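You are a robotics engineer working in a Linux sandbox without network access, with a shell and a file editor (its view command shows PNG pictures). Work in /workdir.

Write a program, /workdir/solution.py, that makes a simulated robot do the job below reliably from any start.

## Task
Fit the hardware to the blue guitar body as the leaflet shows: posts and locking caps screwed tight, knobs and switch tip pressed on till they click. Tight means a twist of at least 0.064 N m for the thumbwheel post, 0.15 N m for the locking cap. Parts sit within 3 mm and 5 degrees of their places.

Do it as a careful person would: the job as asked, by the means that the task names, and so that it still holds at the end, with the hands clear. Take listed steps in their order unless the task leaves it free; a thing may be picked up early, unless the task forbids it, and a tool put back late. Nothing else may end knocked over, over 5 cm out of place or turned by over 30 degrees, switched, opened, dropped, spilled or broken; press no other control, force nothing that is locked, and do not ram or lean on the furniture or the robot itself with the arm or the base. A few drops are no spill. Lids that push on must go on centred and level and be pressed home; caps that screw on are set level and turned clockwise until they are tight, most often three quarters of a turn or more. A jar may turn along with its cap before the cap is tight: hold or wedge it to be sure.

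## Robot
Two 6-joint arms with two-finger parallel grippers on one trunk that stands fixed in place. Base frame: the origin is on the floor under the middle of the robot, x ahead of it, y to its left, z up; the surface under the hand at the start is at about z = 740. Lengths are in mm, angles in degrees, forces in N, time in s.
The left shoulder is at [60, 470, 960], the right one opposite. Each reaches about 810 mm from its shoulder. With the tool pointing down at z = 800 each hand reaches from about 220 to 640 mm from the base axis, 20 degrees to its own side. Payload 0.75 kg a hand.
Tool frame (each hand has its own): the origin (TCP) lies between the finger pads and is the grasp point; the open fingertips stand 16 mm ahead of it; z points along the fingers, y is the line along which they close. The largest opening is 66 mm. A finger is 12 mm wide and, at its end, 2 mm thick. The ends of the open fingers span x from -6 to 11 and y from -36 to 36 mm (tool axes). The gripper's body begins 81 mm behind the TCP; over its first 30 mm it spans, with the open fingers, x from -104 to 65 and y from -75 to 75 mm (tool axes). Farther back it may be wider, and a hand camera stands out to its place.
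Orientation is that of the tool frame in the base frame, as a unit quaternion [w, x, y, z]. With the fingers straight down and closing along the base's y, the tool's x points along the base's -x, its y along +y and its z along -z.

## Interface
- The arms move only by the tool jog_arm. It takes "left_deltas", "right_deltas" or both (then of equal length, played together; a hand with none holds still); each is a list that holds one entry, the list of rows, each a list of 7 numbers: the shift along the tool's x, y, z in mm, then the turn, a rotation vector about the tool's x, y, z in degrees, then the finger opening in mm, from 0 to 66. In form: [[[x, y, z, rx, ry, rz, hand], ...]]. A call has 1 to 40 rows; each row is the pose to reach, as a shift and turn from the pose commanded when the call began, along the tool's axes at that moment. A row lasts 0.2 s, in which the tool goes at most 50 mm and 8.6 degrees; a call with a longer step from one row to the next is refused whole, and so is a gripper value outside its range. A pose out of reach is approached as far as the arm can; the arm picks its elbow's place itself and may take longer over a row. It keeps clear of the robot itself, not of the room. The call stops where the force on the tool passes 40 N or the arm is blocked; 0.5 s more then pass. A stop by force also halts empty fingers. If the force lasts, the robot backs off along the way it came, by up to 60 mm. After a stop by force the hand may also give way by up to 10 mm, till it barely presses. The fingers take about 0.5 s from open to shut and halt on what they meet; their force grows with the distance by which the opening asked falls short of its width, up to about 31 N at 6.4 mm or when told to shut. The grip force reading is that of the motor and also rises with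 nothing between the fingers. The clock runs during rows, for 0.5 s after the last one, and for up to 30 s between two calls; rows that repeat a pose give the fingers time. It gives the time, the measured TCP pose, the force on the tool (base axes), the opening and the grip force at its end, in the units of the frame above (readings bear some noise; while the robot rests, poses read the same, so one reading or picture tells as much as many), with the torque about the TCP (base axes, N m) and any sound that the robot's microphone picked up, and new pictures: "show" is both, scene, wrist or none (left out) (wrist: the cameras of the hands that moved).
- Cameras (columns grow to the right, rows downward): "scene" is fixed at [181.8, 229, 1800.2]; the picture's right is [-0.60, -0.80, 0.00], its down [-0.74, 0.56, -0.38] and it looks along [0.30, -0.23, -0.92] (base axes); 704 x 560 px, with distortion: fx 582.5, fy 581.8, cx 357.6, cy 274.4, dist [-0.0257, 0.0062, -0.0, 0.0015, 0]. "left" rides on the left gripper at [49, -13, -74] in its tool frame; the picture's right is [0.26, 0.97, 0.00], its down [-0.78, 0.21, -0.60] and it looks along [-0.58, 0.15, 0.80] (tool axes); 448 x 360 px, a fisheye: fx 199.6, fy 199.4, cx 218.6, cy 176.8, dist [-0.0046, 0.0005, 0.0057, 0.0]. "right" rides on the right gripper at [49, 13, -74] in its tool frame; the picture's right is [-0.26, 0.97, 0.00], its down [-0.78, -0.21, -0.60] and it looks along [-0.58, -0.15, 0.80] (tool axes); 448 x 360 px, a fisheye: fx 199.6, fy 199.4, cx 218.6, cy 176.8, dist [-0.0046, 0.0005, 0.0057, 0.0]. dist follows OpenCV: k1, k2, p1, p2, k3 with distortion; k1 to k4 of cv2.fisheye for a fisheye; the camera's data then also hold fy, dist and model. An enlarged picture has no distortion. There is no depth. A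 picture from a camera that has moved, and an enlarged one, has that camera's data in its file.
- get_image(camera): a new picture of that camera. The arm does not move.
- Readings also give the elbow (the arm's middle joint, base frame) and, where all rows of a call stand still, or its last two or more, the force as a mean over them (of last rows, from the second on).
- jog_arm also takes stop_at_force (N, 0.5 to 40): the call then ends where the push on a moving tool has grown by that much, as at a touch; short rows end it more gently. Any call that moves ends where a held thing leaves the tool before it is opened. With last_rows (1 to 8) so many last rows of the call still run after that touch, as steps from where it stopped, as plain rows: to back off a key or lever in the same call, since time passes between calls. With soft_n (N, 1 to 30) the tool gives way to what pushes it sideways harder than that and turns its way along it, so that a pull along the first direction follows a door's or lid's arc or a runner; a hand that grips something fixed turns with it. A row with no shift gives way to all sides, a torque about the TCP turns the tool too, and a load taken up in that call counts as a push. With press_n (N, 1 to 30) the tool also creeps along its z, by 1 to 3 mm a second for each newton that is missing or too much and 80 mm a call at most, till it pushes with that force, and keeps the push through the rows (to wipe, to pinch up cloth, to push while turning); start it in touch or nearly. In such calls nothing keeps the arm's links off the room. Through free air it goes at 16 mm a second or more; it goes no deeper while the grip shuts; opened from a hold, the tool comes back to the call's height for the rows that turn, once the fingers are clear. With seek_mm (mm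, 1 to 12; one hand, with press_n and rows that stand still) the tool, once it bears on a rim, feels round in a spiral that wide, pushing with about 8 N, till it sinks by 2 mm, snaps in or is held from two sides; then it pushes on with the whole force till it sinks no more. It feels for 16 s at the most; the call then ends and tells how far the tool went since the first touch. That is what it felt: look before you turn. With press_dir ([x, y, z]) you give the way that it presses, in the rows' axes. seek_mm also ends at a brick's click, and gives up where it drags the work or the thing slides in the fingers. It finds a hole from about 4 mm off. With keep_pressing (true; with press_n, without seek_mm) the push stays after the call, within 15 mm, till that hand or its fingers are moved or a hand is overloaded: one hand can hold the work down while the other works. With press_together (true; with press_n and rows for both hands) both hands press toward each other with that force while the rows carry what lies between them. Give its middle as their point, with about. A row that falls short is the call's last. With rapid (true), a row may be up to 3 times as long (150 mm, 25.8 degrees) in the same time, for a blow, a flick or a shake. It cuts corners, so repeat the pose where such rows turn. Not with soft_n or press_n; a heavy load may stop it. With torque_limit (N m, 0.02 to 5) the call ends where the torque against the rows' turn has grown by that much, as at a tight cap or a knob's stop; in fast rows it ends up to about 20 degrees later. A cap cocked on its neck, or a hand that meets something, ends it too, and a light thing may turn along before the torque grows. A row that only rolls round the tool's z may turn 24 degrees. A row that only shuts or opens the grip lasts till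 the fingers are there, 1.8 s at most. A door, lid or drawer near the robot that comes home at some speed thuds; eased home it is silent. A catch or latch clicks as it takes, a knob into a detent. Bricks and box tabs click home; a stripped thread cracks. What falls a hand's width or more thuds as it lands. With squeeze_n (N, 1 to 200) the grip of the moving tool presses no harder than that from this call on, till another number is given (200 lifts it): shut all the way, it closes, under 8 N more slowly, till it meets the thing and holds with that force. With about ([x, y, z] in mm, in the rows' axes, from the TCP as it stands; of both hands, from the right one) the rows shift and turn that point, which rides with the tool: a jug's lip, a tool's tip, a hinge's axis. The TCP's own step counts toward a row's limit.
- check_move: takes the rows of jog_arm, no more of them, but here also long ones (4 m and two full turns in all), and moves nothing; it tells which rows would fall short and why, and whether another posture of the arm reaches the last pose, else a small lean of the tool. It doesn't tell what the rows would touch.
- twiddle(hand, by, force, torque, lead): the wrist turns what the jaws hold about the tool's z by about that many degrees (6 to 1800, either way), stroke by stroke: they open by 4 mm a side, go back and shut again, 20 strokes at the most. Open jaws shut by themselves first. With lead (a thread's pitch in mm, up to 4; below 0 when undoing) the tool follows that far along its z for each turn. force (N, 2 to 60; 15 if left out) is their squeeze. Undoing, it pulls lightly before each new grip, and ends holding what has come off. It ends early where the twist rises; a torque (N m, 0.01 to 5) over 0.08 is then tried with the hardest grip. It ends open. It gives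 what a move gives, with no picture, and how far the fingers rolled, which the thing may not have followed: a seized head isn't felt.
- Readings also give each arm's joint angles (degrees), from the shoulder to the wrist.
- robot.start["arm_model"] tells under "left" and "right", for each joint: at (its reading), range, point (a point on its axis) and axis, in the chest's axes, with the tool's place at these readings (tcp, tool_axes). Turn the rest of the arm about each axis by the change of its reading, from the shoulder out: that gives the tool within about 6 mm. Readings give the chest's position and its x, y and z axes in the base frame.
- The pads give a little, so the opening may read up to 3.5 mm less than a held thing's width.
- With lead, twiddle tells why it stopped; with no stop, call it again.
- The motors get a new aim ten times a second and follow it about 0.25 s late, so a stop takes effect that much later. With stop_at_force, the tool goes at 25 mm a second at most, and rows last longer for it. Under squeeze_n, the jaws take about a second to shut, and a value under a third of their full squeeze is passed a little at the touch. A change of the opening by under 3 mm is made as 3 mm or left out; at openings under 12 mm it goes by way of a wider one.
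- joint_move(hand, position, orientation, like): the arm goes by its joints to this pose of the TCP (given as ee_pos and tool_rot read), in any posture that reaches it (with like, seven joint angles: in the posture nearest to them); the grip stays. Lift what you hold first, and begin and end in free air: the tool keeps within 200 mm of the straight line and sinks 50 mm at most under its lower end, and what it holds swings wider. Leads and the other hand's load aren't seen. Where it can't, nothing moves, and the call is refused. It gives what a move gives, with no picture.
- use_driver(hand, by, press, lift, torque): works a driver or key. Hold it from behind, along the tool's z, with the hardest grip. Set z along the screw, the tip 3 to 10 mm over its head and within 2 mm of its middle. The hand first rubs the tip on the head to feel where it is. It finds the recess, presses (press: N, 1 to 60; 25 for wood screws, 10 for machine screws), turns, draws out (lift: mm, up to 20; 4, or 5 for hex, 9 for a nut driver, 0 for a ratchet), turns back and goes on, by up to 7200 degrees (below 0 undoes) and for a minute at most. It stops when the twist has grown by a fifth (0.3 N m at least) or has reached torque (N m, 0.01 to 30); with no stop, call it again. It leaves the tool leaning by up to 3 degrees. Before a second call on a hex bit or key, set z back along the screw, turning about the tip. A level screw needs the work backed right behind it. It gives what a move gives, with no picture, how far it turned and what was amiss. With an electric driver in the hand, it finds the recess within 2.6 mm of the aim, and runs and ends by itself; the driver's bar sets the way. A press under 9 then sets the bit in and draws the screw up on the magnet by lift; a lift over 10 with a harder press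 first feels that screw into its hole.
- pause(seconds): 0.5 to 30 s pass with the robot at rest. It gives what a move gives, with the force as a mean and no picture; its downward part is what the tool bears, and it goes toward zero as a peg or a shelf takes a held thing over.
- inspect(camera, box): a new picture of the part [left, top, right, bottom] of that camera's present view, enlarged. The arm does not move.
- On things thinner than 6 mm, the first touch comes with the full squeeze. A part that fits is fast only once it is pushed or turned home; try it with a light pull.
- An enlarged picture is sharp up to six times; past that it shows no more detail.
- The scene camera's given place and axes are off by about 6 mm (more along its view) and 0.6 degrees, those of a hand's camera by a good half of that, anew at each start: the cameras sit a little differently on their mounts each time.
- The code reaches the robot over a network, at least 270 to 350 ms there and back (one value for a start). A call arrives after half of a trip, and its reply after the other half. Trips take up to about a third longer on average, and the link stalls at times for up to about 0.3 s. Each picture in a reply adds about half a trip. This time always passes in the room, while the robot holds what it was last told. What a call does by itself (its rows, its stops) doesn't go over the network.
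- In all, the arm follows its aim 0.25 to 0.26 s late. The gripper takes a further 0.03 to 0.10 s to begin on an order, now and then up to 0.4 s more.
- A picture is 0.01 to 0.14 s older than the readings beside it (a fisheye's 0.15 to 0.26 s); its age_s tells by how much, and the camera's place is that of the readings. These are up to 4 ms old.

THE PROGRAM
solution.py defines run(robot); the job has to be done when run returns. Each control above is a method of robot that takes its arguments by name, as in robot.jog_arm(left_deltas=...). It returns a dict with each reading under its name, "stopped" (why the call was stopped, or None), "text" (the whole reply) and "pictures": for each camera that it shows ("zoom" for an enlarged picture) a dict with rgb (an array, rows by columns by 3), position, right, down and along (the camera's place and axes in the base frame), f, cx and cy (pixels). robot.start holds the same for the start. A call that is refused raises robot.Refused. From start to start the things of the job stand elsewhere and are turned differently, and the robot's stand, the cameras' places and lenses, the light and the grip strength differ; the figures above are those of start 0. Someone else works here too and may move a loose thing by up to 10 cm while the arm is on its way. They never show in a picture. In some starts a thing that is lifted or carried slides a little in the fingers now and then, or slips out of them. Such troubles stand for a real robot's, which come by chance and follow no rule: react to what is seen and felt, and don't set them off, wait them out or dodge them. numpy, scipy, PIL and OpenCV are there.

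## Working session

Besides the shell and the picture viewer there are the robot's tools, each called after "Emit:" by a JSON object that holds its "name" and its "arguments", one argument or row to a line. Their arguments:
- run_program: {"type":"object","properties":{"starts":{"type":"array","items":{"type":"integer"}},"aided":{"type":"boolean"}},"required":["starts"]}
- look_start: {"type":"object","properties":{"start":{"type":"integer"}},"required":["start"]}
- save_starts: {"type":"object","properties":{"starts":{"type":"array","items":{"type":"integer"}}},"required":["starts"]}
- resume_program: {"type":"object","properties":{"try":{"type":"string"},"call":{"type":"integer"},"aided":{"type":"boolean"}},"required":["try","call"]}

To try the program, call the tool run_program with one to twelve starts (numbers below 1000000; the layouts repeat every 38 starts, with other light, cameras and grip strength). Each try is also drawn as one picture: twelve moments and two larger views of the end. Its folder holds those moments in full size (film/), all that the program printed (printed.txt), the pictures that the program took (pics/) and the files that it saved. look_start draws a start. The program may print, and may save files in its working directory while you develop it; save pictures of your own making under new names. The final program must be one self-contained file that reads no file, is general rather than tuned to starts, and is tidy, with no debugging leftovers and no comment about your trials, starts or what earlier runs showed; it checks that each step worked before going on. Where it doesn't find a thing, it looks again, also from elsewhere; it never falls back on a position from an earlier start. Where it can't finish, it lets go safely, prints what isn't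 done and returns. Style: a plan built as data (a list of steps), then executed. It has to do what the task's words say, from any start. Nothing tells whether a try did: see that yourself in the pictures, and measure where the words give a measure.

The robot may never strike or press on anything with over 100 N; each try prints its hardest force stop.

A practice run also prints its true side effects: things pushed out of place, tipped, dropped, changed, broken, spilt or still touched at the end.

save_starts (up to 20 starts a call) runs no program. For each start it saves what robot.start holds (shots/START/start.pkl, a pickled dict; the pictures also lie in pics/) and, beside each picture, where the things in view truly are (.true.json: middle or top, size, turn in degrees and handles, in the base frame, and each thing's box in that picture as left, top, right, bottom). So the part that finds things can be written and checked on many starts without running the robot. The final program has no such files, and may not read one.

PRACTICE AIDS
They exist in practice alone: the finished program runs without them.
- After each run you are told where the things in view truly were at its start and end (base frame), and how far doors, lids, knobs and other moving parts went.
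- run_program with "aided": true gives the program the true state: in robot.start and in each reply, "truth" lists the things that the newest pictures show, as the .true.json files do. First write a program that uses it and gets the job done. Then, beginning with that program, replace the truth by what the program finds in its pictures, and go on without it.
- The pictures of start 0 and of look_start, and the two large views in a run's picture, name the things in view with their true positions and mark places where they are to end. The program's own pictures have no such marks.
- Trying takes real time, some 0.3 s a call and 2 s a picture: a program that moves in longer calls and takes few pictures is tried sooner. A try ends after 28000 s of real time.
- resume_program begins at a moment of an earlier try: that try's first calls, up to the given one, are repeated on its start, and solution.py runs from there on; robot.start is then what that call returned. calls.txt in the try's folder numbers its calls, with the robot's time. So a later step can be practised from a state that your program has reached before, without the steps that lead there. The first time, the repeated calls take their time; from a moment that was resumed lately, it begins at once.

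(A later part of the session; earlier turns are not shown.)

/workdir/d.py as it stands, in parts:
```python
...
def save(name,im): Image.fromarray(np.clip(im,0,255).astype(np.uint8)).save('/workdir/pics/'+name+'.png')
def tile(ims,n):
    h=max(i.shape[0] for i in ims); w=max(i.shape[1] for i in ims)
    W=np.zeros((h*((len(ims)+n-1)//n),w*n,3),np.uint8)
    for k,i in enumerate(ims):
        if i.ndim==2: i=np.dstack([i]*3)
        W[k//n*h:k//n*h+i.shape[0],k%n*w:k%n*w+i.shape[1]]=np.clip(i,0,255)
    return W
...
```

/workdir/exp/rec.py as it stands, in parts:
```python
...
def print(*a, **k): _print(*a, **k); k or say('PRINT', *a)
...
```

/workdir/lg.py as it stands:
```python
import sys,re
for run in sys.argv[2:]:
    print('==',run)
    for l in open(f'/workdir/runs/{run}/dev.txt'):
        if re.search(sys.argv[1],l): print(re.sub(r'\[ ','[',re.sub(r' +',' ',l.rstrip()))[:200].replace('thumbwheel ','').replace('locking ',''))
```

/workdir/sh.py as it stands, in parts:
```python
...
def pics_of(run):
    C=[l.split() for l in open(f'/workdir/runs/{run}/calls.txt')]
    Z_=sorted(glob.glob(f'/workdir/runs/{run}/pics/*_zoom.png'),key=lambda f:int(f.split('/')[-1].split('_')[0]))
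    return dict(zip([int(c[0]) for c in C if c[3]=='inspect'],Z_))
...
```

```bash
cd /workdir && python3 lg.py 'push|press|SOUND|examine|STEP|PRINT|FAILED|inserted' 011_start{10,6,4,7,2,5,18} | cut -c1-200 | grep -v "saddle" | head -230
```

```text
== 011_start10
[58 153] STEP switch tip at (78, -144)
[88 204] inserted [0.54 0.45 -2.36 1.06 1.22 -0.2 ] z 12.3
[140 287] inserted [0.61 0.54 -2.59 0.22 -0.11 0.06] z 12.1
[141 289] press right lean 8
[144 294] examine switch tip at (78, -144) [-0.01 0.37 9.9 -1.71 -3.03 -0.01] sc 0.08 seen 56 TRUE []
[149 305] push 13 [0.03 0.35 0.99 0.04 -0.21 -0.02] [72.39 -145.16 15.75] F [-0.84, -0.36, 13.61] False
[150 307] push 0.0 [0.03 0.48 0.71 0.12 0.01 -0.03] [72.55 -144.85 15.86] F None False
[154 310] examine switch tip at (78, -144) [0.05 -0.03 9.66 0.31 -2.92 0.01] sc 0.08 seen 56 TRUE []
[159 321] push 13 [-0.01 0.49 0.47 -0.03 0.14 0. ] [72.57 -145.4 15.66] F [1.8, 0.99, 14.66] False
[160 322] push 0.0 [-0.01 0.48 0.46 0.01 0.13 -0. ] [72.57 -145.19 15.76] F None False
[164 326] examine switch tip at (78, -144) [0.25 -0.08 16.71 0.19 0.25 -0.01] sc 0.08 seen 60 TRUE []
[168 335] push 13 [0.01 0.98 0.69 -0.02 0.2 0.01] [72.02 -146.93 15.87] F [-1.24, -0.73, 6.67] False
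[169 337] push 0.0 [0.01 1.12 0.23 -0.01 0.33 -0.03] [73.3 -146.22 16.79] F None False
[170 339] STEP post at (43, 44)
[221 436] inserted [0.03 0.28 -6.21 -0.9 0.85 0.19] z -7.1
[222 438] STEP post at (-43, 44)
[263 519] inserted [0.06 -0.17 -6.11 0.46 0.41 0.7 ] z -6.6
[264 521] STEP bridge at (0, 44)
[297 589] inserted [0.14 0.4 -10.36 1.16 -0.78 -0.56] z 9.9
[301 593] examine bridge at (0, 44) [-0.42 0.78 9.56 1.5 -0.01 0.66] sc 0.72 seen 294 TRUE [([492.0, -12.0, 809.0], 0, -89.0)]
[359 696] inserted [-0.56 -0.2 -3. -0.66 0.05 0.43] z 17.8
[440 822] inserted [0.01 -0.71 -3.05 -0.77 -0.25 0.5 ] z 17.8
== 011_start6
[54 147] STEP switch tip at (78, -144)
[79 196] inserted [0.17 -0.01 -3.3 -0.42 0.27 0.26] z 11.7
[142 297] inserted [-0.79 -0.36 -3.01 -1.04 1.09 -0.17] z 12.0
[143 300] press right lean 8
[146 304] examine switch tip at (78, -144) [0.06 0.1 14.37 1.37 -3.45 -0.04] sc 0.80 seen 59 TRUE []
[150 313] push 13 [0.02 0.06 0.4 -0.12 -0.13 -0.02] [76.64 -144.11 28.66] F [0.25, -0.18, 16.22] False
[151 316] push 18 [0.03 0.09 0.39 -0.19 -0.09 0.1 ] [76.53 -144.32 28.35] F [-0.55, -0.17, 20.24] False
[152 318] push 23 [-0.04 0.13 0.42 -0.11 -0.09 0.07] [76.42 -144.77 27.87] F [0.5, 0.24, 23.95] False
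[153 320] push 28 [-0.04 0.16 0.39 -0.11 -0.03 0.08] [76.26 -144.79 27.68] F [-2.5, -0.82, 26.98] False
[154 322] push 32 [-0.05 0.23 0.36 -0.11 -0.15 0.07] [76.69 -144.78 27.17] F [4.61, 1.21, 34.19] False
[155 324] push 0.0 [-0.05 0.26 0.1 -0.04 0.08 0.07] [76.99 -144.46 28.18] F None False
[159 327] examine switch tip at (78, -144) [-0.49 -0.23 10.96 1.35 -1.87 -0.06] sc 0.79 seen 58 TRUE []
[163 336] push 13 [-0.02 -0.05 0.36 -0.01 -0.21 0. ] [76.56 -144.43 27.53] F [5.58, 1.53, 16.79] False
[164 338] push 18 [0.02 -0.08 0.47 -0.2 -0.33 0.03] [76.58 -144.7 27.23] F [3.21, 1.43, 21.56] False
[165 341] push 23 [-0.01 0.09 0.18 -0.11 -0.02 0.02] [76.44 -144.67 27.05] F [4.95, 1.65, 25.51] False
[166 343] push 28 [-0.02 0.09 0.2 -0.11 -0.01 0.01] [76.35 -144.86 26.86] F [1.03, 0.59, 28.49] False
[167 345] push 32 [-0.02 0.12 0.2 -0.11 -0.03 0.01] [76.34 -144.87 26.57] F [1.97, 0.46, 33.96] False
[168 346] push 0.0 [0. 0.01 0.23 -0.11 0.09 0.02] [75.95 -144.67 27.57] F None False
[172 350] examine switch tip at (78, -144) [-0.52 -0.2 10.77 1.35 -1.93 0.12] sc 0.79 seen 58 TRUE []
[175 358] push 13 [-0.01 0.43 -0.08 -0.07 0.32 -0.01] [75.14 -144.89 24.9 ] F [1.41, 0.09, 13.62] False
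[176 360] SOUND heard: snap
[176 360] push 18 [0.03 0.37 0.45 -0.14 -0.09 -0. ] [74.24 -145.11 22.71] F [0.93, 0.49, 16.47] True
[177 361] push 0.0 [0.05 0.35 0.37 -0.17 0.2 -0.04] [73.57 -145.14 23.25] F None True
[178 363] STEP post at (43, 44)
[204 415] inserted [0.36 -0.48 -6.17 0.41 -0.5 -0.32] z -5.4
[208 419] examine post at (43, 44) [0.07 -0.14 -5.74 0.41 0.29 0.45] sc 0.52 seen 208 TRUE [([585.0, -112.0, 800.0], 0, -88.0)]
[313 742] examine post at (43, 44) [-0.22 -0.1 -9.04 0.05 0.45 0.54] sc 0.53 seen 208 TRUE [([585.0, -112.0, 797.0], 0, 164.0)]
== 011_start4
[55 147] STEP switch tip at (78, -144)
[83 196] inserted [0.03 0.16 -2.17 0.65 -0.58 -0.63] z 12.4
[142 290] inserted [-1.08 -1.01 -4.64 -0.08 0.57 -0.54] z 9.9
[143 293] press right lean -22
[146 299] examine switch tip at (78, -144) [0.86 -0.26 11.22 -0.21 0.37 -0. ] sc 0.34 seen 61 TRUE []
[150 308] push 13 [0.06 0.64 0.54 0.18 0.05 0.09] [73.6 -145.56 14.18] F [5.7, 3.93, 12.78] False
[151 310] push 0.0 [0.06 0.78 0.17 0.19 0.38 0.01] [73.78 -145.48 14.47] F None False
[155 314] examine switch tip at (78, -144) [1.24 -0.29 12.49 0.42 1.28 -0.01] sc 0.34 seen 61 TRUE []
[159 322] push 13 [-0.08 0.92 1.02 0.38 0.61 0. ] [69.31 -150.6 11.07] F [-2.96, -1.87, 9.74] False
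[160 324] push 0.0 [-0.16 1.69 0.62 0.4 0.75 0.02] [69.1 -151.67 4.82] F None False
[164 328] examine switch tip at (78, -144) [0.75 -0.49 9.18 -0.11 0.74 0.01] sc 0.30 seen 60 TRUE []
[168 337] push 13 [-0.02 0.41 0.86 0.44 0.16 -0.17] [72.02 -148.1 13.32] F [-1.82, -0.61, 10.83] False
[169 339] push 0.0 [-0.05 0.46 0.69 0.42 0.44 -0.18] [72. -148.63 13.52] F None False
[170 340] STEP post at (43, 44)
[195 396] inserted [-1.04 -0.93 -6.08 -0.25 0.17 0.14] z -5.5
[199 400] examine post at (43, 44) [0.08 -0.02 -6.43 -0.47 0.62 0.29] sc 0.68 seen 210 TRUE [([585.0, 38.0, 800.0], 0, -148.0)]
[388 904] examine post at (43, 44) [-0. -0.02 -9.21 -0.54 0.45 -0. ] sc 0.69 seen 211 TRUE [([584.0, 36.0, 797.0], 0, -41.0)]
== 011_start7
[55 142] STEP switch tip at (78, -144)
[65 164] PRINT switch tip at (78, -144): the fingers did not get hold of it; looking again
[135 282] inserted [-0.13 -0.48 -2.83 0.36 0.41 -0.74] z 11.2
[190 366] inserted [-0.24 -0.24 -3.61 0.25 0.97 -0.16] z 10.4
[191 369] press right lean -12
[194 373] examine switch tip at (78, -144) [-0.22 -0.12 14.43 0.94 -1.95 -0.02] sc 0.10 seen 55 TRUE []
[201 386] push 13 [0.06 1.43 1.1 -0.45 0.19 -0. ] [69.97 -150.86 8.86] F [-1.71, -0.75, 2.6] False
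[202 388] push 0.0 [0.07 1.5 0.29 -0.01 0.27 0.01] [72.21 -147.7 12.69] F None False
[206 392] examine switch tip at (78, -144) [0.3 -0.19 15.84 1.41 -0.66 0.01] sc 0.16 seen 57 TRUE []
[210 401] push 13 [0.02 1.16 1.93 -0.38 0. 0.02] [67.08 -153.56 6.81] F [0.76, 0.4, 1.51] False
[211 402] push 0.0 [0.01 1.26 0.58 -0.01 0.35 -0.01] [71.04 -149.83 13.24] F None False
[215 406] examine switch tip at (78, -144) [0.19 -0.57 13.96 2.02 -1.47 0.04] sc 0.18 seen 54 TRUE []
[220 417] push 13 [-0.02 1.42 1.66 -0.4 0.38 -0.01] [65.88 -154.02 6.07] F [-2.83, -1.33, 1.02] False
[221 419] push 0.0 [-0.01 1.42 1.4 -0.04 0.08 -0.02] [67.38 -151.64 7.69] F None False
[222 421] STEP knob at (-92, 18)
[241 457] inserted [0.19 0.57 -9.61 0.17 0.15 -0.03] z 5.4
[242 460] press right lean -12
[245 462] examine knob at (-92, 18) [-0.07 0.13 4.37 0.56 0.7 -0.12] sc 0.57 seen 239 TRUE []
[248 469] SOUND heard: snap
[248 469] push 13 [-0.1 -0.18 0.65 0.12 -0.49 0.01] [-90.75 16.46 20.5 ] F [1.65, 2.54, 14.93] True
[249 471] push 0.0 [-0.1 0. 0.15 0.15 0.34 -0.01] [-91.63 15.96 21.04] F None True
[253 474] examine knob at (-92, 18) [-0.15 0.02 2.7 0.67 0.06 -0.01] sc 0.58 seen 235 TRUE []
[253 474] STEP knob at (-108, 72)
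[274 518] inserted [0.61 0.55 -10.21 0. -0.11 -0.13] z 4.5
[275 521] press left lean -2
[279 533] examine knob at (-108, 72) [0.11 0.23 3.87 0.9 0.07 -0.26] sc 0.62 seen 242 TRUE []
[286 547] SOUND heard: snap
[286 547] push 13 [0.06 0.2 -0.08 -0.16 0.01 -0.01] [-106.83 71.2 19.5 ] F [1.04, -0.34, 15.77] True
[287 549] push 0.0 [0.05 0.23 -0.18 -0.15 0.12 -0.08] [-106.85 71.12 19.71] F None True
[291 553] examine knob at (-108, 72) [0.04 -0.07 2.89 1.05 0.21 0.25] sc 0.62 seen 238 TRUE []
[291 553] STEP knob at (-92, 128)
[317 605] inserted [0.43 -0.1 -9.08 0.65 -0.17 0.1 ] z 5.9
[318 608] press left lean -2
[322 618] examine knob at (-92, 128) [-0.09 -0.2 3.66 0.69 0.29 0.23] sc 0.66 seen 238 TRUE []
[326 627] SOUND heard: snap
[326 627] push 13 [0.07 0.15 0.03 -0.31 -0.2 0.17] [-90.11 127.04 19.6 ] F [-1.94, 1.7, 17.5] True
[327 628] push 0.0 [0.07 0.18 -0.09 -0.31 -0.01 0.17] [-90.16 127.06 19.92] F None True
[331 632] examine knob at (-92, 128) [-0.15 -0.13 2.95 0.95 0.12 -0.34] sc 0.63 seen 239 TRUE []
== 011_start2
[55 143] STEP switch tip at (78, -144)
[150 324] inserted [0.48 0.36 -2.22 -0.1 0.36 0.07] z 13.8
[199 400] inserted [0.78 0.98 -2.48 0.44 0.73 -0.14] z 13.5
[200 402] press right lean -2
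[203 406] examine switch tip at (78, -144) [-0.31 -0.24 11.83 0.2 0.75 0.03] sc 0.15 seen 57 TRUE []
[207 415] push 13 [-0.09 1.39 0.96 -0.01 -0.15 -0.09] [70.95 -148.37 5.81] F [1.31, 0.47, 3.05] False
[208 416] push 0.0 [-0.06 1.51 0.2 0.03 0.14 -0.2 ] [73.1 -147.03 8.39] F None False
[212 420] examine switch tip at (78, -144) [-0.06 -0.38 11.69 0.05 0.26 0.01] sc 0.16 seen 57 TRUE []
[216 429] push 13 [-0. 1.31 1.27 -0.01 -0.12 0.01] [69.86 -147.79 6.23] F [0.91, 0.13, 1.34] False
[217 430] push 0.0 [0.14 1.8 0.49 -0.03 0.02 -0.03] [71.32 -145.75 5.28] F None False
[221 434] examine switch tip at (78, -144) [-0.4 -0.21 11.61 0.54 0.3 0.01] sc 0.17 seen 58 TRUE []
[224 441] push 13 [-0.03 1.37 1.07 -0.19 -0.03 -0.02] [70.84 -148.03 7.76] F [0.65, 0.54, 1.39] False
[225 443] push 0.0 [-0.05 1.68 0.08 -0.05 0.26 -0.1 ] [73.65 -146.48 9.79] F None False
[226 444] STEP knob at (-92, 18)
[246 479] inserted [0.21 -0.23 -11.4 0.47 0.3 0.04] z 3.3
[247 481] press right lean -2
[250 483] examine knob at (-92, 18) [0.04 -0.1 2.89 -0.04 1.01 0.43] sc 0.57 seen 240 TRUE []
[257 497] SOUND heard: snap
[257 497] push 13 [-0.08 0.02 0.15 0.17 -0.24 -0.11] [-90.07 18.54 20.18] F [0.57, 0.48, 17.5] True
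[258 498] push 0.0 [-0.03 0.04 0.13 0.12 -0.22 -0.09] [-90.25 18.73 20.15] F None True
[262 502] examine knob at (-92, 18) [-0.44 -0.35 1.43 -2.16 2.62 -0.1 ] sc 0.58 seen 239 TRUE []
[262 502] STEP knob at (-108, 72)
[284 540] inserted [-0.25 -0.5 -11.23 0.47 0.39 0.21] z 3.7
[285 542] press right lean -2
[288 544] examine knob at (-108, 72) [-0.32 -0.26 1.94 0.01 0.89 0.5 ] sc 0.57 seen 239 TRUE []
[292 553] SOUND heard: snap
[292 553] push 13 [-0.02 -0.25 0.63 0. -0.66 -0. ] [-106.06 72.79 19.92] F [1.02, 1.17, 20.9] True
[293 555] push 0.0 [0.03 -0.22 0.57 -0.04 -0.54 0.05] [-106.51 72.84 19.92] F None True
[297 558] examine knob at (-108, 72) [-0.13 -0.06 2.04 -0.18 0.94 0.4 ] sc 0.58 seen 237 TRUE []
[297 558] STEP knob at (-92, 128)
[321 602] inserted [-0.11 -0.23 -11.51 0.78 0.66 0.13] z 3.4
[322 604] press right lean -12
[325 606] examine knob at (-92, 128) [-0.26 -0.17 3.35 0.41 -2.04 0.03] sc 0.60 seen 238 TRUE []
[329 615] SOUND heard: snap
[329 615] push 13 [-0.01 0.17 -0.16 -0.07 0.24 0.07] [-92.54 127.71 20.03] F [-0.6, -0.99, 16.4] True
[330 616] push 0.0 [0.02 0.22 -0.23 -0.06 0.25 0.08] [-92.64 128.02 19.94] F None True
[334 620] examine knob at (-92, 128) [0.19 0.11 3.65 0.6 -1.72 -0.24] sc 0.62 seen 235 TRUE []
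== 011_start5
[55 145] STEP tailpiece at (0, 92)
[90 220] inserted [1.55 -0.64 -20.38 0.34 0.2 -0.82] z 1.5
[94 224] examine tailpiece at (0, 92) [0.75 -0.06 0.9 4. -1.41 0.53] sc 0.67 seen 166 TRUE [([492.0, 86.0, 801.0], 0, -90.0)]
[94 224] STEP cap at (43, 92)
[128 304] inserted [0.23 0.3 -3.14 1.28 1.12 0.2 ] z 19.9
[132 308] examine cap at (43, 92) [-0.53 -0.29 17.99 -0.37 0.95 -0.04] sc 0.86 seen 142 TRUE [([535.0, 86.0, 818.0], 0, -162.0)]
[219 596] examine cap at (43, 92) [0.03 0.3 19.44 -0.34 0.34 -0.07] sc 0.89 seen 131 TRUE [([536.0, 86.0, 814.0], 0, -176.0)]
[219 596] STEP switch tip at (78, -144)
[334 759] inserted [0.57 0.42 -2.67 0.84 1.33 0.32] z 11.1
[375 821] inserted [0.61 0.36 -2.43 0. 0.22 -0.5 ] z 11.4
[376 824] press right lean -12
[379 827] examine switch tip at (78, -144) [0.06 -0. 16.64 2.73 -1.35 0.01] sc 0.17 seen 57 TRUE []
[384 838] push 13 [-0.03 1.09 0.28 -0.21 0.24 0.07] [74.79 -149.45 14.46] F [-0.59, -0.85, 10.22] False
[385 839] push 0.0 [-0.02 1.1 0.33 -0.21 0.1 0.07] [74.97 -149.26 14.18] F None False
[389 843] examine switch tip at (78, -144) [0.28 -0.05 16.17 2.52 -0.09 0.01] sc 0.18 seen 56 TRUE []
[392 850] push 13 [0. 0.94 0.25 -0.25 0.33 0.09] [74.77 -149.5 14.16] F [-0.6, -0.25, 11.12] False
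[393 852] push 0.0 [-0.01 1.02 0.1 -0.2 0.39 0.12] [74.95 -149.31 14.06] F None False
[397 855] examine switch tip at (78, -144) [0.73 -0.75 16.09 2.38 1.42 0.01] sc 0.19 seen 56 TRUE []
[401 864] push 13 [-0.04 1.08 0.61 -0.27 0.23 0. ] [74.17 -150.84 13.95] F [4.2, 1.64, 11.66] False
[402 866] push 0.0 [-0.03 1.18 0.41 -0.27 0.33 0.01] [74.37 -150.64 13.85] F None False
== 011_start18
[53 140] STEP tailpiece at (0, 92)
[87 212] inserted [1.94 -0.79 -20.85 -0.29 0.08 -0.31] z 1.8
[91 216] examine tailpiece at (0, 92) [0.45 -0.8 4.59 0.37 -2.14 -0.12] sc 0.69 seen 163 TRUE [([443.0, 86.0, 801.0], 0, 90.0)]
[91 216] STEP cap at (43, 92)
[118 270] inserted [-0.53 -0.5 -2.97 0.76 -0.24 0.49] z 19.2
[122 273] examine cap at (43, 92) [-0.13 0.11 16.09 -1.72 0.97 -0.09] sc 0.77 seen 153 TRUE [([485.0, 86.0, 818.0], 0, 102.0)]
[220 598] examine cap at (43, 92) [-0.37 -0.07 13.95 -2.22 0.65 0.03] sc 0.79 seen 134 TRUE [([484.0, 86.0, 814.0], 0, 72.0)]
[220 598] STEP switch tip at (78, -144)
[244 642] inserted [-0.53 -0.16 -2.78 0.61 1.17 -0.29] z 11.1
[293 719] inserted [-0.17 0.7 -3.09 -0.35 0.02 -0.19] z 10.7
[294 721] press right lean -2
[297 725] examine switch tip at (78, -144) [-0.72 0.24 11.92 -0.71 0.63 -0.02] sc 0.18 seen 56 TRUE []
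[302 735] push 13 [0.01 1.23 1.37 -0.08 -0.15 -0. ] [67.29 -150.84 5.98] F [-0.11, 0.15, 1.08] False
[303 737] push 0.0 [-0.01 1.35 0.88 -0.18 -0.14 -0.02] [69.48 -150.05 7.23] F None False
[307 740] examine switch tip at (78, -144) [-0.94 -0.08 9.2 -0.43 -0.21 0. ] sc 0.18 seen 54 TRUE []
[310 747] push 13 [-0.09 1.47 1.43 -0.04 -0.16 -0.23] [66.02 -153.02 1.62] F [-2.75, -1.73, 0.66] False
[311 749] push 0.0 [-0.13 1.52 0.85 -0.13 -0.06 0.08] [68.63 -152.23 3.98] F None False
[315 753] examine switch tip at (78, -144) [-0.78 -0.32 9.94 0.67 -0.48 0. ] sc 0.17 seen 55 TRUE []
[322 767] push 13 [0.02 0.8 0.38 -0.21 -0.21 -0.06] [75.87 -146.23 14.87] F [1.22, 0.68, 10.81] False
[323 768] push 0.0 [0. 0.97 0.05 -0.17 -0.17 -0.07] [76.85 -145.61 14.99] F None False
```

```bash
cd /workdir && cat sh.py && ls runs/011_start2 | head -20 && cat runs/011_start2/printed.txt | head && sed -n 190,210p runs/011_start2/calls.txt | cut -c1-200
```

```text
"""sh.py RUN call call ... : show pictures of calls"""
from d import *
def pics_of(run):
    C=[l.split() for l in open(f'/workdir/runs/{run}/calls.txt')]
    Z_=sorted(glob.glob(f'/workdir/runs/{run}/pics/*_zoom.png'),key=lambda f:int(f.split('/')[-1].split('_')[0]))
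    return dict(zip([int(c[0]) for c in C if c[3]=='inspect'],Z_))
if __name__=='__main__':
    P=pics_of(sys.argv[1]); ims=[]; want=[]
    for a in sys.argv[2:]: want+=[n for n in P if int(a.split('-')[0])<=n<=int(a.split('-')[-1])]
    for n in want:
        im=cv2.resize(np.array(Image.open(P[n]).convert('RGB')),(300,300),interpolation=cv2.INTER_AREA); cv2.putText(im,str(n),(3,14),0,.5,(255,255,0),1); ims.append(im)
    save('a',tile(ims,min(5,len(ims)))); print(len(ims))
calls.txt
dev.txt
film
film.png
fits.pkl
log.pkl
pics
printed.txt
seen.pkl
solution.py
state_55_19.pkl
190 385.5 s jog_arm
191 387.3 s jog_arm
192 389.1 s jog_arm
193 389.4 s inspect
194 391.4 s jog_arm
195 393.2 s jog_arm
196 394.8 s jog_arm
197 396.4 s jog_arm
198 398.2 s jog_arm
199 400.1 s jog_arm
200 402.1 s jog_arm
201 406.0 s jog_arm
202 406.3 s inspect
203 406.8 s inspect
204 409.3 s jog_arm
205 410.9 s jog_arm
206 412.8 s jog_arm
207 414.8 s jog_arm
208 416.4 s jog_arm
209 418.2 s jog_arm
210 420.1 s jog_arm
```

```bash
cd /workdir && python3 sh.py 011_start2 135-215
```

```text
18
```

View /workdir/pics/a.png

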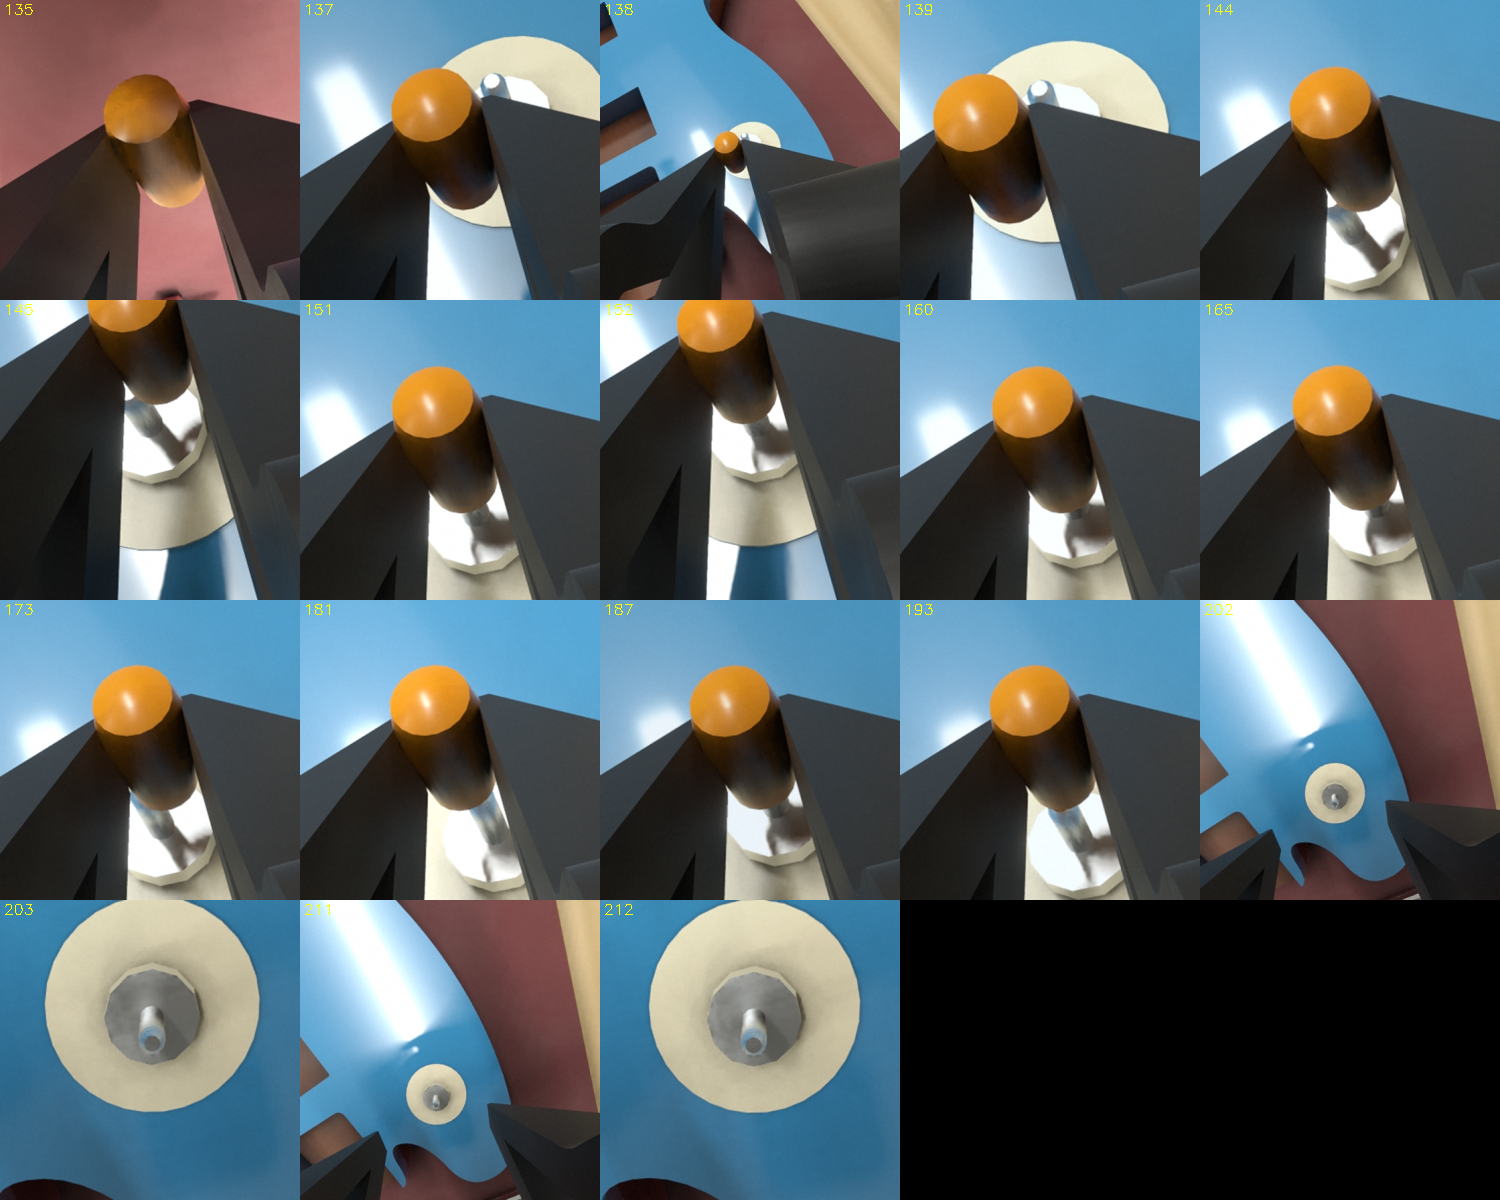

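```bash
cd /workdir && python3 - <<'E'
from sh import *
ims=[]
for run,ns in (('011_start6',[73,78,146,159,172]),('011_start4',[146,155,164]),('011_start10',[144,154]),('011_start5',[379]),('011_start7',[194])):
    P=pics_of(run)
    for n in ns:
        n=min(P,key=lambda k:abs(k-n))
        im=np.array(Image.open(P[n]).convert('RGB')); im=cv2.resize(im,(380,380),interpolation=cv2.INTER_AREA); cv2.putText(im,run[-7:]+' '+str(n),(3,14),0,.5,(255,255,0),1); ims.append(im)
save('a',tile(ims,4))
E
```

```text
(no output)
```

View /workdir/pics/a.png

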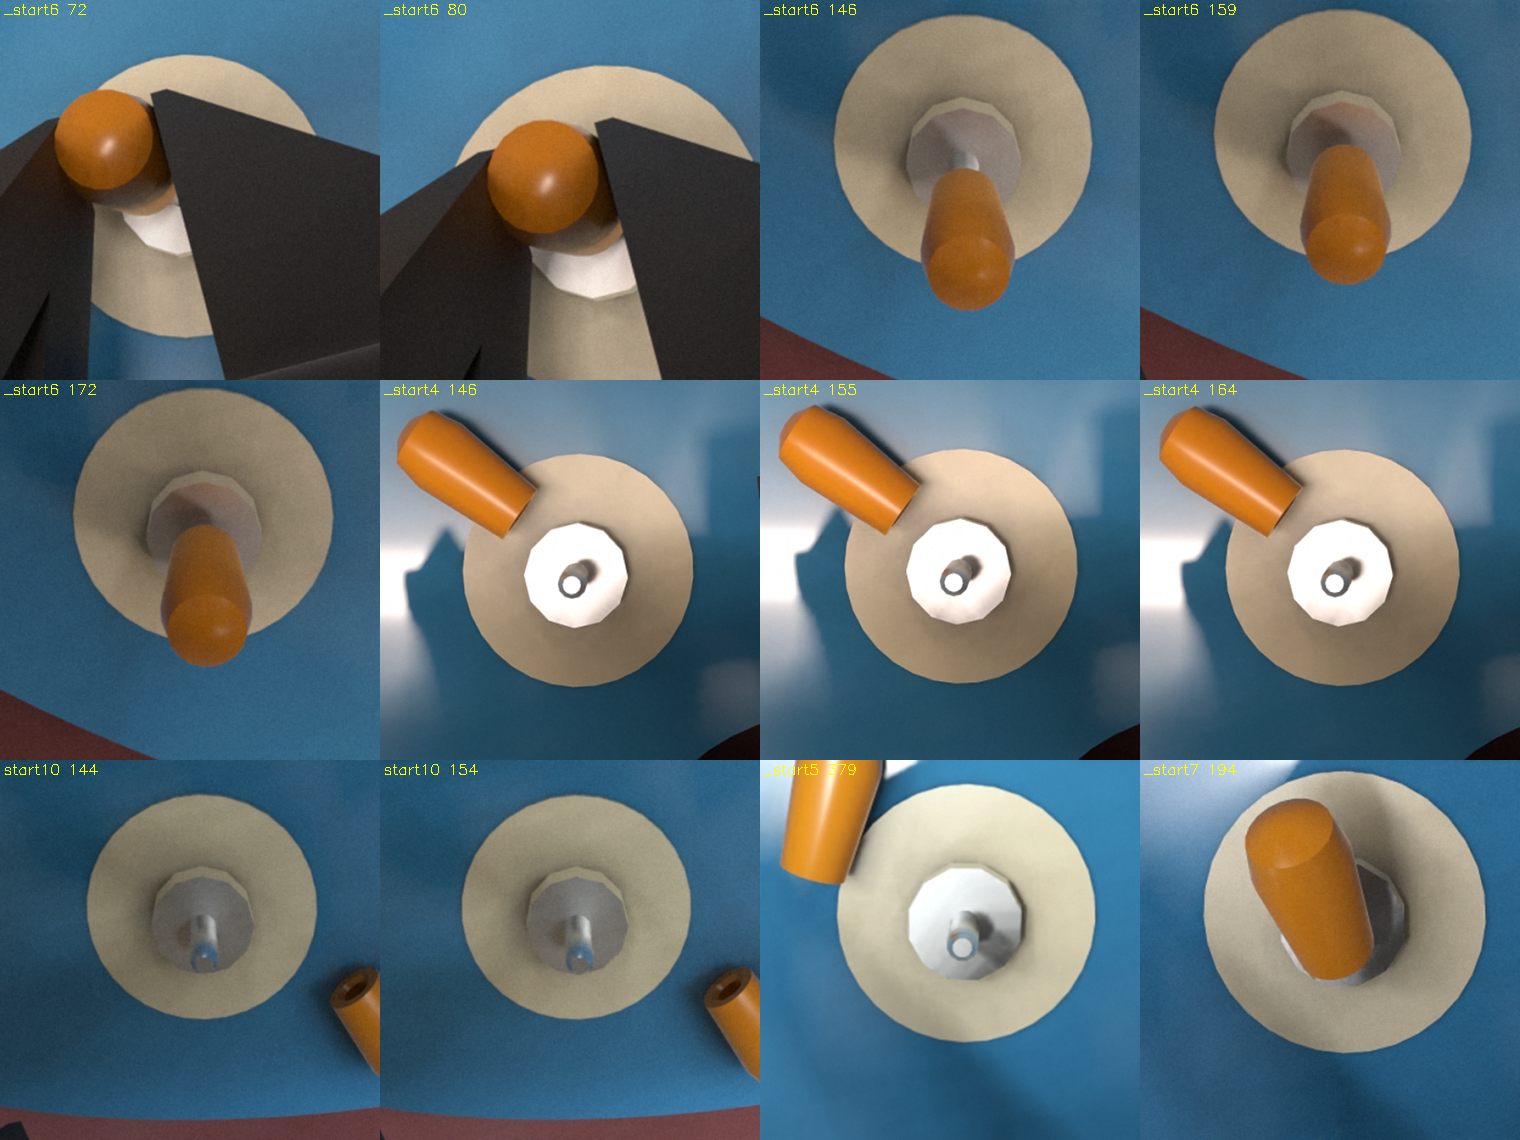

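```bash
cd /workdir && ls runs/011_start6/film && python3 - <<'E'
from d import *
import glob
f=sorted(glob.glob('/workdir/runs/011_start6/film/*'))
for g in f: print(g, Image.open(g).size)
E
grep -n "" runs/011_start6/dev.txt | sed -n '/STEP switch/,/STEP post/p' | cut -c1-190 | sed 's/  */ /g' | tail -75
```

```text
00_0s.png
01_38s.png
02_75s.png
03_114s.png
04_147s.png
05_190s.png
06_238s.png
07_295s.png
08_371s.png
09_491s.png
10_615s.png
11_743s.png
/workdir/runs/011_start6/film/00_0s.png (640, 400)
/workdir/runs/011_start6/film/01_38s.png (640, 400)
/workdir/runs/011_start6/film/02_75s.png (640, 400)
/workdir/runs/011_start6/film/03_114s.png (640, 400)
/workdir/runs/011_start6/film/04_147s.png (640, 400)
/workdir/runs/011_start6/film/05_190s.png (640, 400)
/workdir/runs/011_start6/film/06_238s.png (640, 400)
/workdir/runs/011_start6/film/07_295s.png (640, 400)
/workdir/runs/011_start6/film/08_371s.png (640, 400)
/workdir/runs/011_start6/film/09_491s.png (640, 400)
/workdir/runs/011_start6/film/10_615s.png (640, 400)
/workdir/runs/011_start6/film/11_743s.png (640, 400)
129:[202 411] settle [ 4.99 -1.07 -2.46] -> [-0.33 0.04 -0.73] [ 0.39 -0.39 -0.53] 4 calls
130:[203 413] sink 6.3 [42.98 43.98 2.42] -> [41.99 43.21 -1.81] F [-2.8, -0.8, 0.2]
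131:[204 415] lowered -5.6 [43.19 43.62 -5.44] F [2.1, 0.9, 1.3]
132:[204 415] inserted [ 0.36 -0.48 -6.17 0.41 -0.5 -0.32] z -5.4
133:[207 419] body [-0.51 -0.43 0.47 -0.01 -0.08 0.16] sc 0.68 seen 211
134:[208 419] examine thumbwheel post at (43, 44) [ 0.07 -0.14 -5.74 0.41 0.29 0.45] sc 0.52 seen 208 TRUE [([585.0, -112.0, 800.0], 0, -88.0)]
135:[208 419] stroke right 110 lean 25 tips [42.81 45.79 4.4 ]
136:[210 425] settle [-0.4 0.52 -0.47] -> [-0.4 0.52 -0.47] [ 0.07 0.01 -0.06] 0 calls
137:[211 432] TURN 0 +110 lim 0.03 sq 10 ok T [-0.02, -0.04, 0.03] w 21.1 9.0 
138:[213 440] settle [-1.3 1.03 1.82] -> [ 0.25 -0.79 -0.15] [-0.4 -0.1 -0.71] 1 calls
139:[214 446] TURN 110 +109 lim 0.05 sq 10 ok T [-0.11, 0.13, -0.06] w 21.1 8.1 
140:[217 454] settle [0.62 0.03 3.42] -> [-0.32 0.47 -0.94] [0.17 0. 0.42] 2 calls
141:[218 460] TURN 219 +110 lim 0.08 sq 10 ok T [-0.13, 0.11, -0.07] w 21.1 8.7 
142:[219 465] settle [-0.61 0.63 0.34] -> [-0.61 0.63 0.34] [ 0.12 -0.04 0.26] 0 calls
143:[220 471] TURN 330 +111 lim 0.11 sq 10 ok T [-0.06, 0.1, -0.01] w 21.1 8.7 
144:[222 478] settle [-0.25 0.12 2.64] -> [ 0.79 -0.38 0.2 ] [-0.03 -0.26 -0.25] 1 calls
145:[223 484] TURN 440 +110 lim 0.15 sq 10 ok T [0.1, -0.09, 0.01] w 21.1 8.6 
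146:[225 491] settle [ 0.43 -0.66 1.63] -> [ 0.06 0.13 -0.05] [ 0.32 -0.08 0.19] 1 calls
147:[226 496] TURN 550 +111 lim 0.11 sq 10 ok T [0.05, -0.08, 0.07] w 21.1 8.6 
148:[228 503] settle [ 1.39 -0.01 2.22] -> [ 0.11 -0.35 -0.53] [0.13 0.16 0.5 ] 1 calls
149:[229 509] TURN 661 +111 lim 0.08 sq 10 ok T [0.0, -0.06, 0.01] w 20.8 9.5 
150:[230 514] settle [-0.65 -0.5 -0.36] -> [-0.65 -0.5 -0.36] [-0.12 0.24 0.01] 0 calls
151:[231 520] TURN 772 +110 lim 0.15 sq 10 ok T [0.06, -0.15, 0.04] w 21.1 8.6 
152:[233 527] settle [0.88 0.06 3.63] -> [-0.04 -1.38 -0.95] [-0.03 0.18 -0.16] 1 calls
153:[234 532] TURN 882 +110 lim 0.20 sq 10 ok T [-0.05, 0.07, 0.01] w 21.1 7.9 
154:[236 539] settle [ 1.25 -1.89 -0.8 ] -> [-0.32 1.26 -0.3 ] [0.55 0.01 0.3 ] 1 calls
155:[237 545] TURN 992 +110 lim 0.15 sq 10 ok T [0.03, -0.12, -0.03] w 20.8 9.7 
156:[238 550] settle [-1.04 1.4 0.93] -> [-1.04 1.4 0.93] [0.07 0.03 0.13] 0 calls
157:[239 557] TURN 1102 +110 lim 0.11 sq 10 ok T [0.07, -0.14, 0.08] w 21.1 8.2 
158:[241 564] settle [ 1.41 -1.86 -1.26] -> [-0.34 1.26 -0.19] [0.56 0.11 0.37] 1 calls
159:[242 570] TURN 1212 +110 lim 0.08 sq 10 ok T [-0.04, -0.03, -0.04] w 21.1 8.8 
160:[243 576] settle [-0.64 0.13 -0.26] -> [-0.64 0.13 -0.26] [-0.02 0.17 0.33] 0 calls
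161:[245 581] TURN 1322 +110 lim 0.15 sq 10 ok T [-0.03, 0.09, -0.05] w 21.1 9.2 [([585.0, -112.0, 797.0], 0, -77.0)]
162:[247 588] settle [-0.18 0.1 1.6 ] -> [-0.43 -0.14 -0.99] [-0.18 0.09 0.03] 1 calls
163:[249 595] TURN 1433 +110 lim 0.20 sq 10 ok T [0.03, -0.12, 0.11] w 21.1 9.1 [([585.0, -112.0, 797.0], 0, 174.0)]
164:[251 602] settle [0.39 0.29 1.8 ] -> [ 0. 0.69 -1.09] [-0.11 -0.08 0.38] 1 calls
165:[253 610] TURN 1542 +110 lim 0.15 sq 10 ok T [-0.18, 0.07, -0.07] w 20.8 8.5 [([585.0, -112.0, 797.0], 0, 164.0)]
166:[254 616] settle [ 0.9 0.09 -1.05] -> [ 0.9 0.09 -1.05] [ 0.25 0.08 -0.17] 0 calls
167:[256 621] TURN 1652 +39 lim 0.05 sq 10 ok T [-0.09, 0.03, 0.03] w 21.1 8.9 [([585.0, -112.0, 797.0], 0, 164.0)]
168:[257 625] settle [-0.89 0.68 1.09] -> [-0.89 0.68 1.09] [-0.15 -0.1 0.06] 0 calls
169:[258 628] STOPPED stopped in row 4 (right hand): the torque grew by the amount asked; the commanded pose is now the measured one
170:[260 629] TURN 1652 +7 lim 0.08 sq 10 STOP T [0.02, -0.09, -0.03] w 21.1 10.0 [([585.0, -112.0, 797.0], 0, 164.0)]
171:[262 634] settle [-1.01 1.43 -0.06] -> [-0.17 0.7 0.19] [-0.09 -0.08 -0.08] 1 calls
172:[264 640] TURN 1652 +40 lim 0.11 sq 10 ok T [0.04, -0.01, 0.08] w 21.1 9.4 [([585.0, -112.0, 797.0], 0, 164.0)]
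173:[265 644] settle [ 0.27 -0.38 0.53] -> [ 0.27 -0.38 0.53] [-0.02 0.11 -0.16] 0 calls
174:[266 646] STOPPED stopped in row 4 (right hand): the torque grew by the amount asked; the commanded pose is now the measured one
175:[268 648] TURN 1652 +4 lim 0.08 sq 16 STOP T [0.03, 0.06, 0.0] w 20.8 16.4 [([585.0, -112.0, 797.0], 0, 164.0)]
176:[272 656] settle [-1.33 2.33 -1.14] -> [-1.16 -0.11 -0.61] [-0.84 0.01 -1.26] 3 calls
177:[274 661] TURN 1652 +38 lim 0.12 sq 16 ok T [-0.09, 0.11, 0.06] w 20.8 15.1 [([585.0, -112.0, 797.0], 0, 164.0)]
178:[275 664] settle [ 0.64 -1.35 -0.9 ] -> [ 0.64 -1.35 -0.9 ] [-0.2 -0.21 -0.05] 0 calls
179:[277 669] TURN 1652 +40 lim 0.16 sq 16 ok T [-0.26, 0.05, 0.02] w 20.8 14.5 [([585.0, -112.0, 797.0], 0, 164.0)]
180:[278 673] settle [-0.07 -0.21 0.03] -> [-0.07 -0.21 0.03] [-0.06 0.16 -0.1 ] 0 calls
181:[279 675] STOPPED stopped in row 4 (right hand): the torque grew by the amount asked; the commanded pose is now the measured one
182:[281 676] TURN 1652 +6 lim 0.12 sq 200 STOP T [-0.12, 0.03, 0.0] w 20.5 33.0 [([585.0, -112.0, 797.0], 0, 164.0)]
183:[282 679] settle [-0.57 -0.17 0.49] -> [-0.57 -0.17 0.49] [-0.06 0.02 -0.09] 0 calls
184:[283 682] STOPPED stopped in row 4 (right hand): the torque grew by the amount asked; the commanded pose is now the measured one
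185:[285 683] TURN 1652 +7 lim 0.16 sq 200 STOP T [-0.09, 0.02, 0.04] w 20.5 33.2 [([584.0, -112.0, 797.0], 0, 164.0)]
186:[286 686] settle [-0.51 0.88 -1.13] -> [-0.51 0.88 -1.13] [0.24 0.07 0.04] 0 calls
187:[287 688] STOPPED stopped in row 4 (right hand): the torque grew by the amount asked; the commanded pose is now the measured one
188:[289 689] TURN 1652 +6 lim 0.20 sq 200 STOP T [0.0, 0.06, 0.05] w 20.5 33.2 [([584.0, -112.0, 797.0], 0, 164.0)]
189:[290 692] settle [-1.14 0.08 -0.96] -> [-1.14 0.08 -0.96] [-0.12 0.13 0.31] 0 calls
190:[291 695] STOPPED stopped in row 5 (right hand): the torque grew by the amount asked; the commanded pose is now the measured one
191:[293 696] TURN 1652 +8 lim 0.24 sq 200 STOP T [-0.13, -0.02, 0.0] w 20.5 33.1 [([584.0, -112.0, 797.0], 0, 164.0)]
192:[294 699] settle [-0.19 0.64 -1.04] -> [-0.19 0.64 -1.04] [ 0.09 0.3 -0.04] 0 calls
193:[295 702] STOPPED stopped in row 5 (right hand): the torque grew by the amount asked; the commanded pose is now the measured one
194:[297 703] TURN 1652 +8 lim 0.28 sq 200 STOP T [0.05, 0.06, 0.01] w 20.5 32.8 [([584.0, -112.0, 797.0], 0, 164.0)]
195:[298 706] settle [ 0.3 -0.07 0.03] -> [ 0.3 -0.07 0.03] [ 0.04 -0.07 0.06] 0 calls
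196:[300 711] TURN 1652 +39 lim 0.34 sq 200 ok T [0.02, 0.19, 0.22] w 20.5 32.4 [([585.0, -112.0, 797.0], 0, 164.0)]
197:[301 715] settle [-0.51 -0.46 -1.07] -> [-0.51 -0.46 -1.07] [-0.02 0.11 -0.09] 0 calls
198:[303 720] TURN 1652 +39 lim 0.42 sq 200 ok T [0.08, 0.12, 0.19] w 20.5 33.1 [([584.0, -112.0, 797.0], 0, 164.0)]
199:[306 728] settle [0.7 0.17 1.82] -> [1.02 0.57 0.9 ] [-0.15 -0.13 0.41] 2 calls
200:[308 734] TURN 1652 +39 lim 0.55 sq 200 ok T [0.07, -0.02, 0.16] w 20.5 32.9 [([585.0, -112.0, 797.0], 0, 164.0)]
201:[312 742] body [-0.33 -0.39 0.39 -0. -0.09 0.11] sc 0.65 seen 210
202:[313 742] examine thumbwheel post at (43, 44) [-0.22 -0.1 -9.04 0.05 0.45 0.54] sc 0.53 seen 208 TRUE [([585.0, -112.0, 797.0], 0, 164.0)]
203:[313 742] cpu 37.045621435
```

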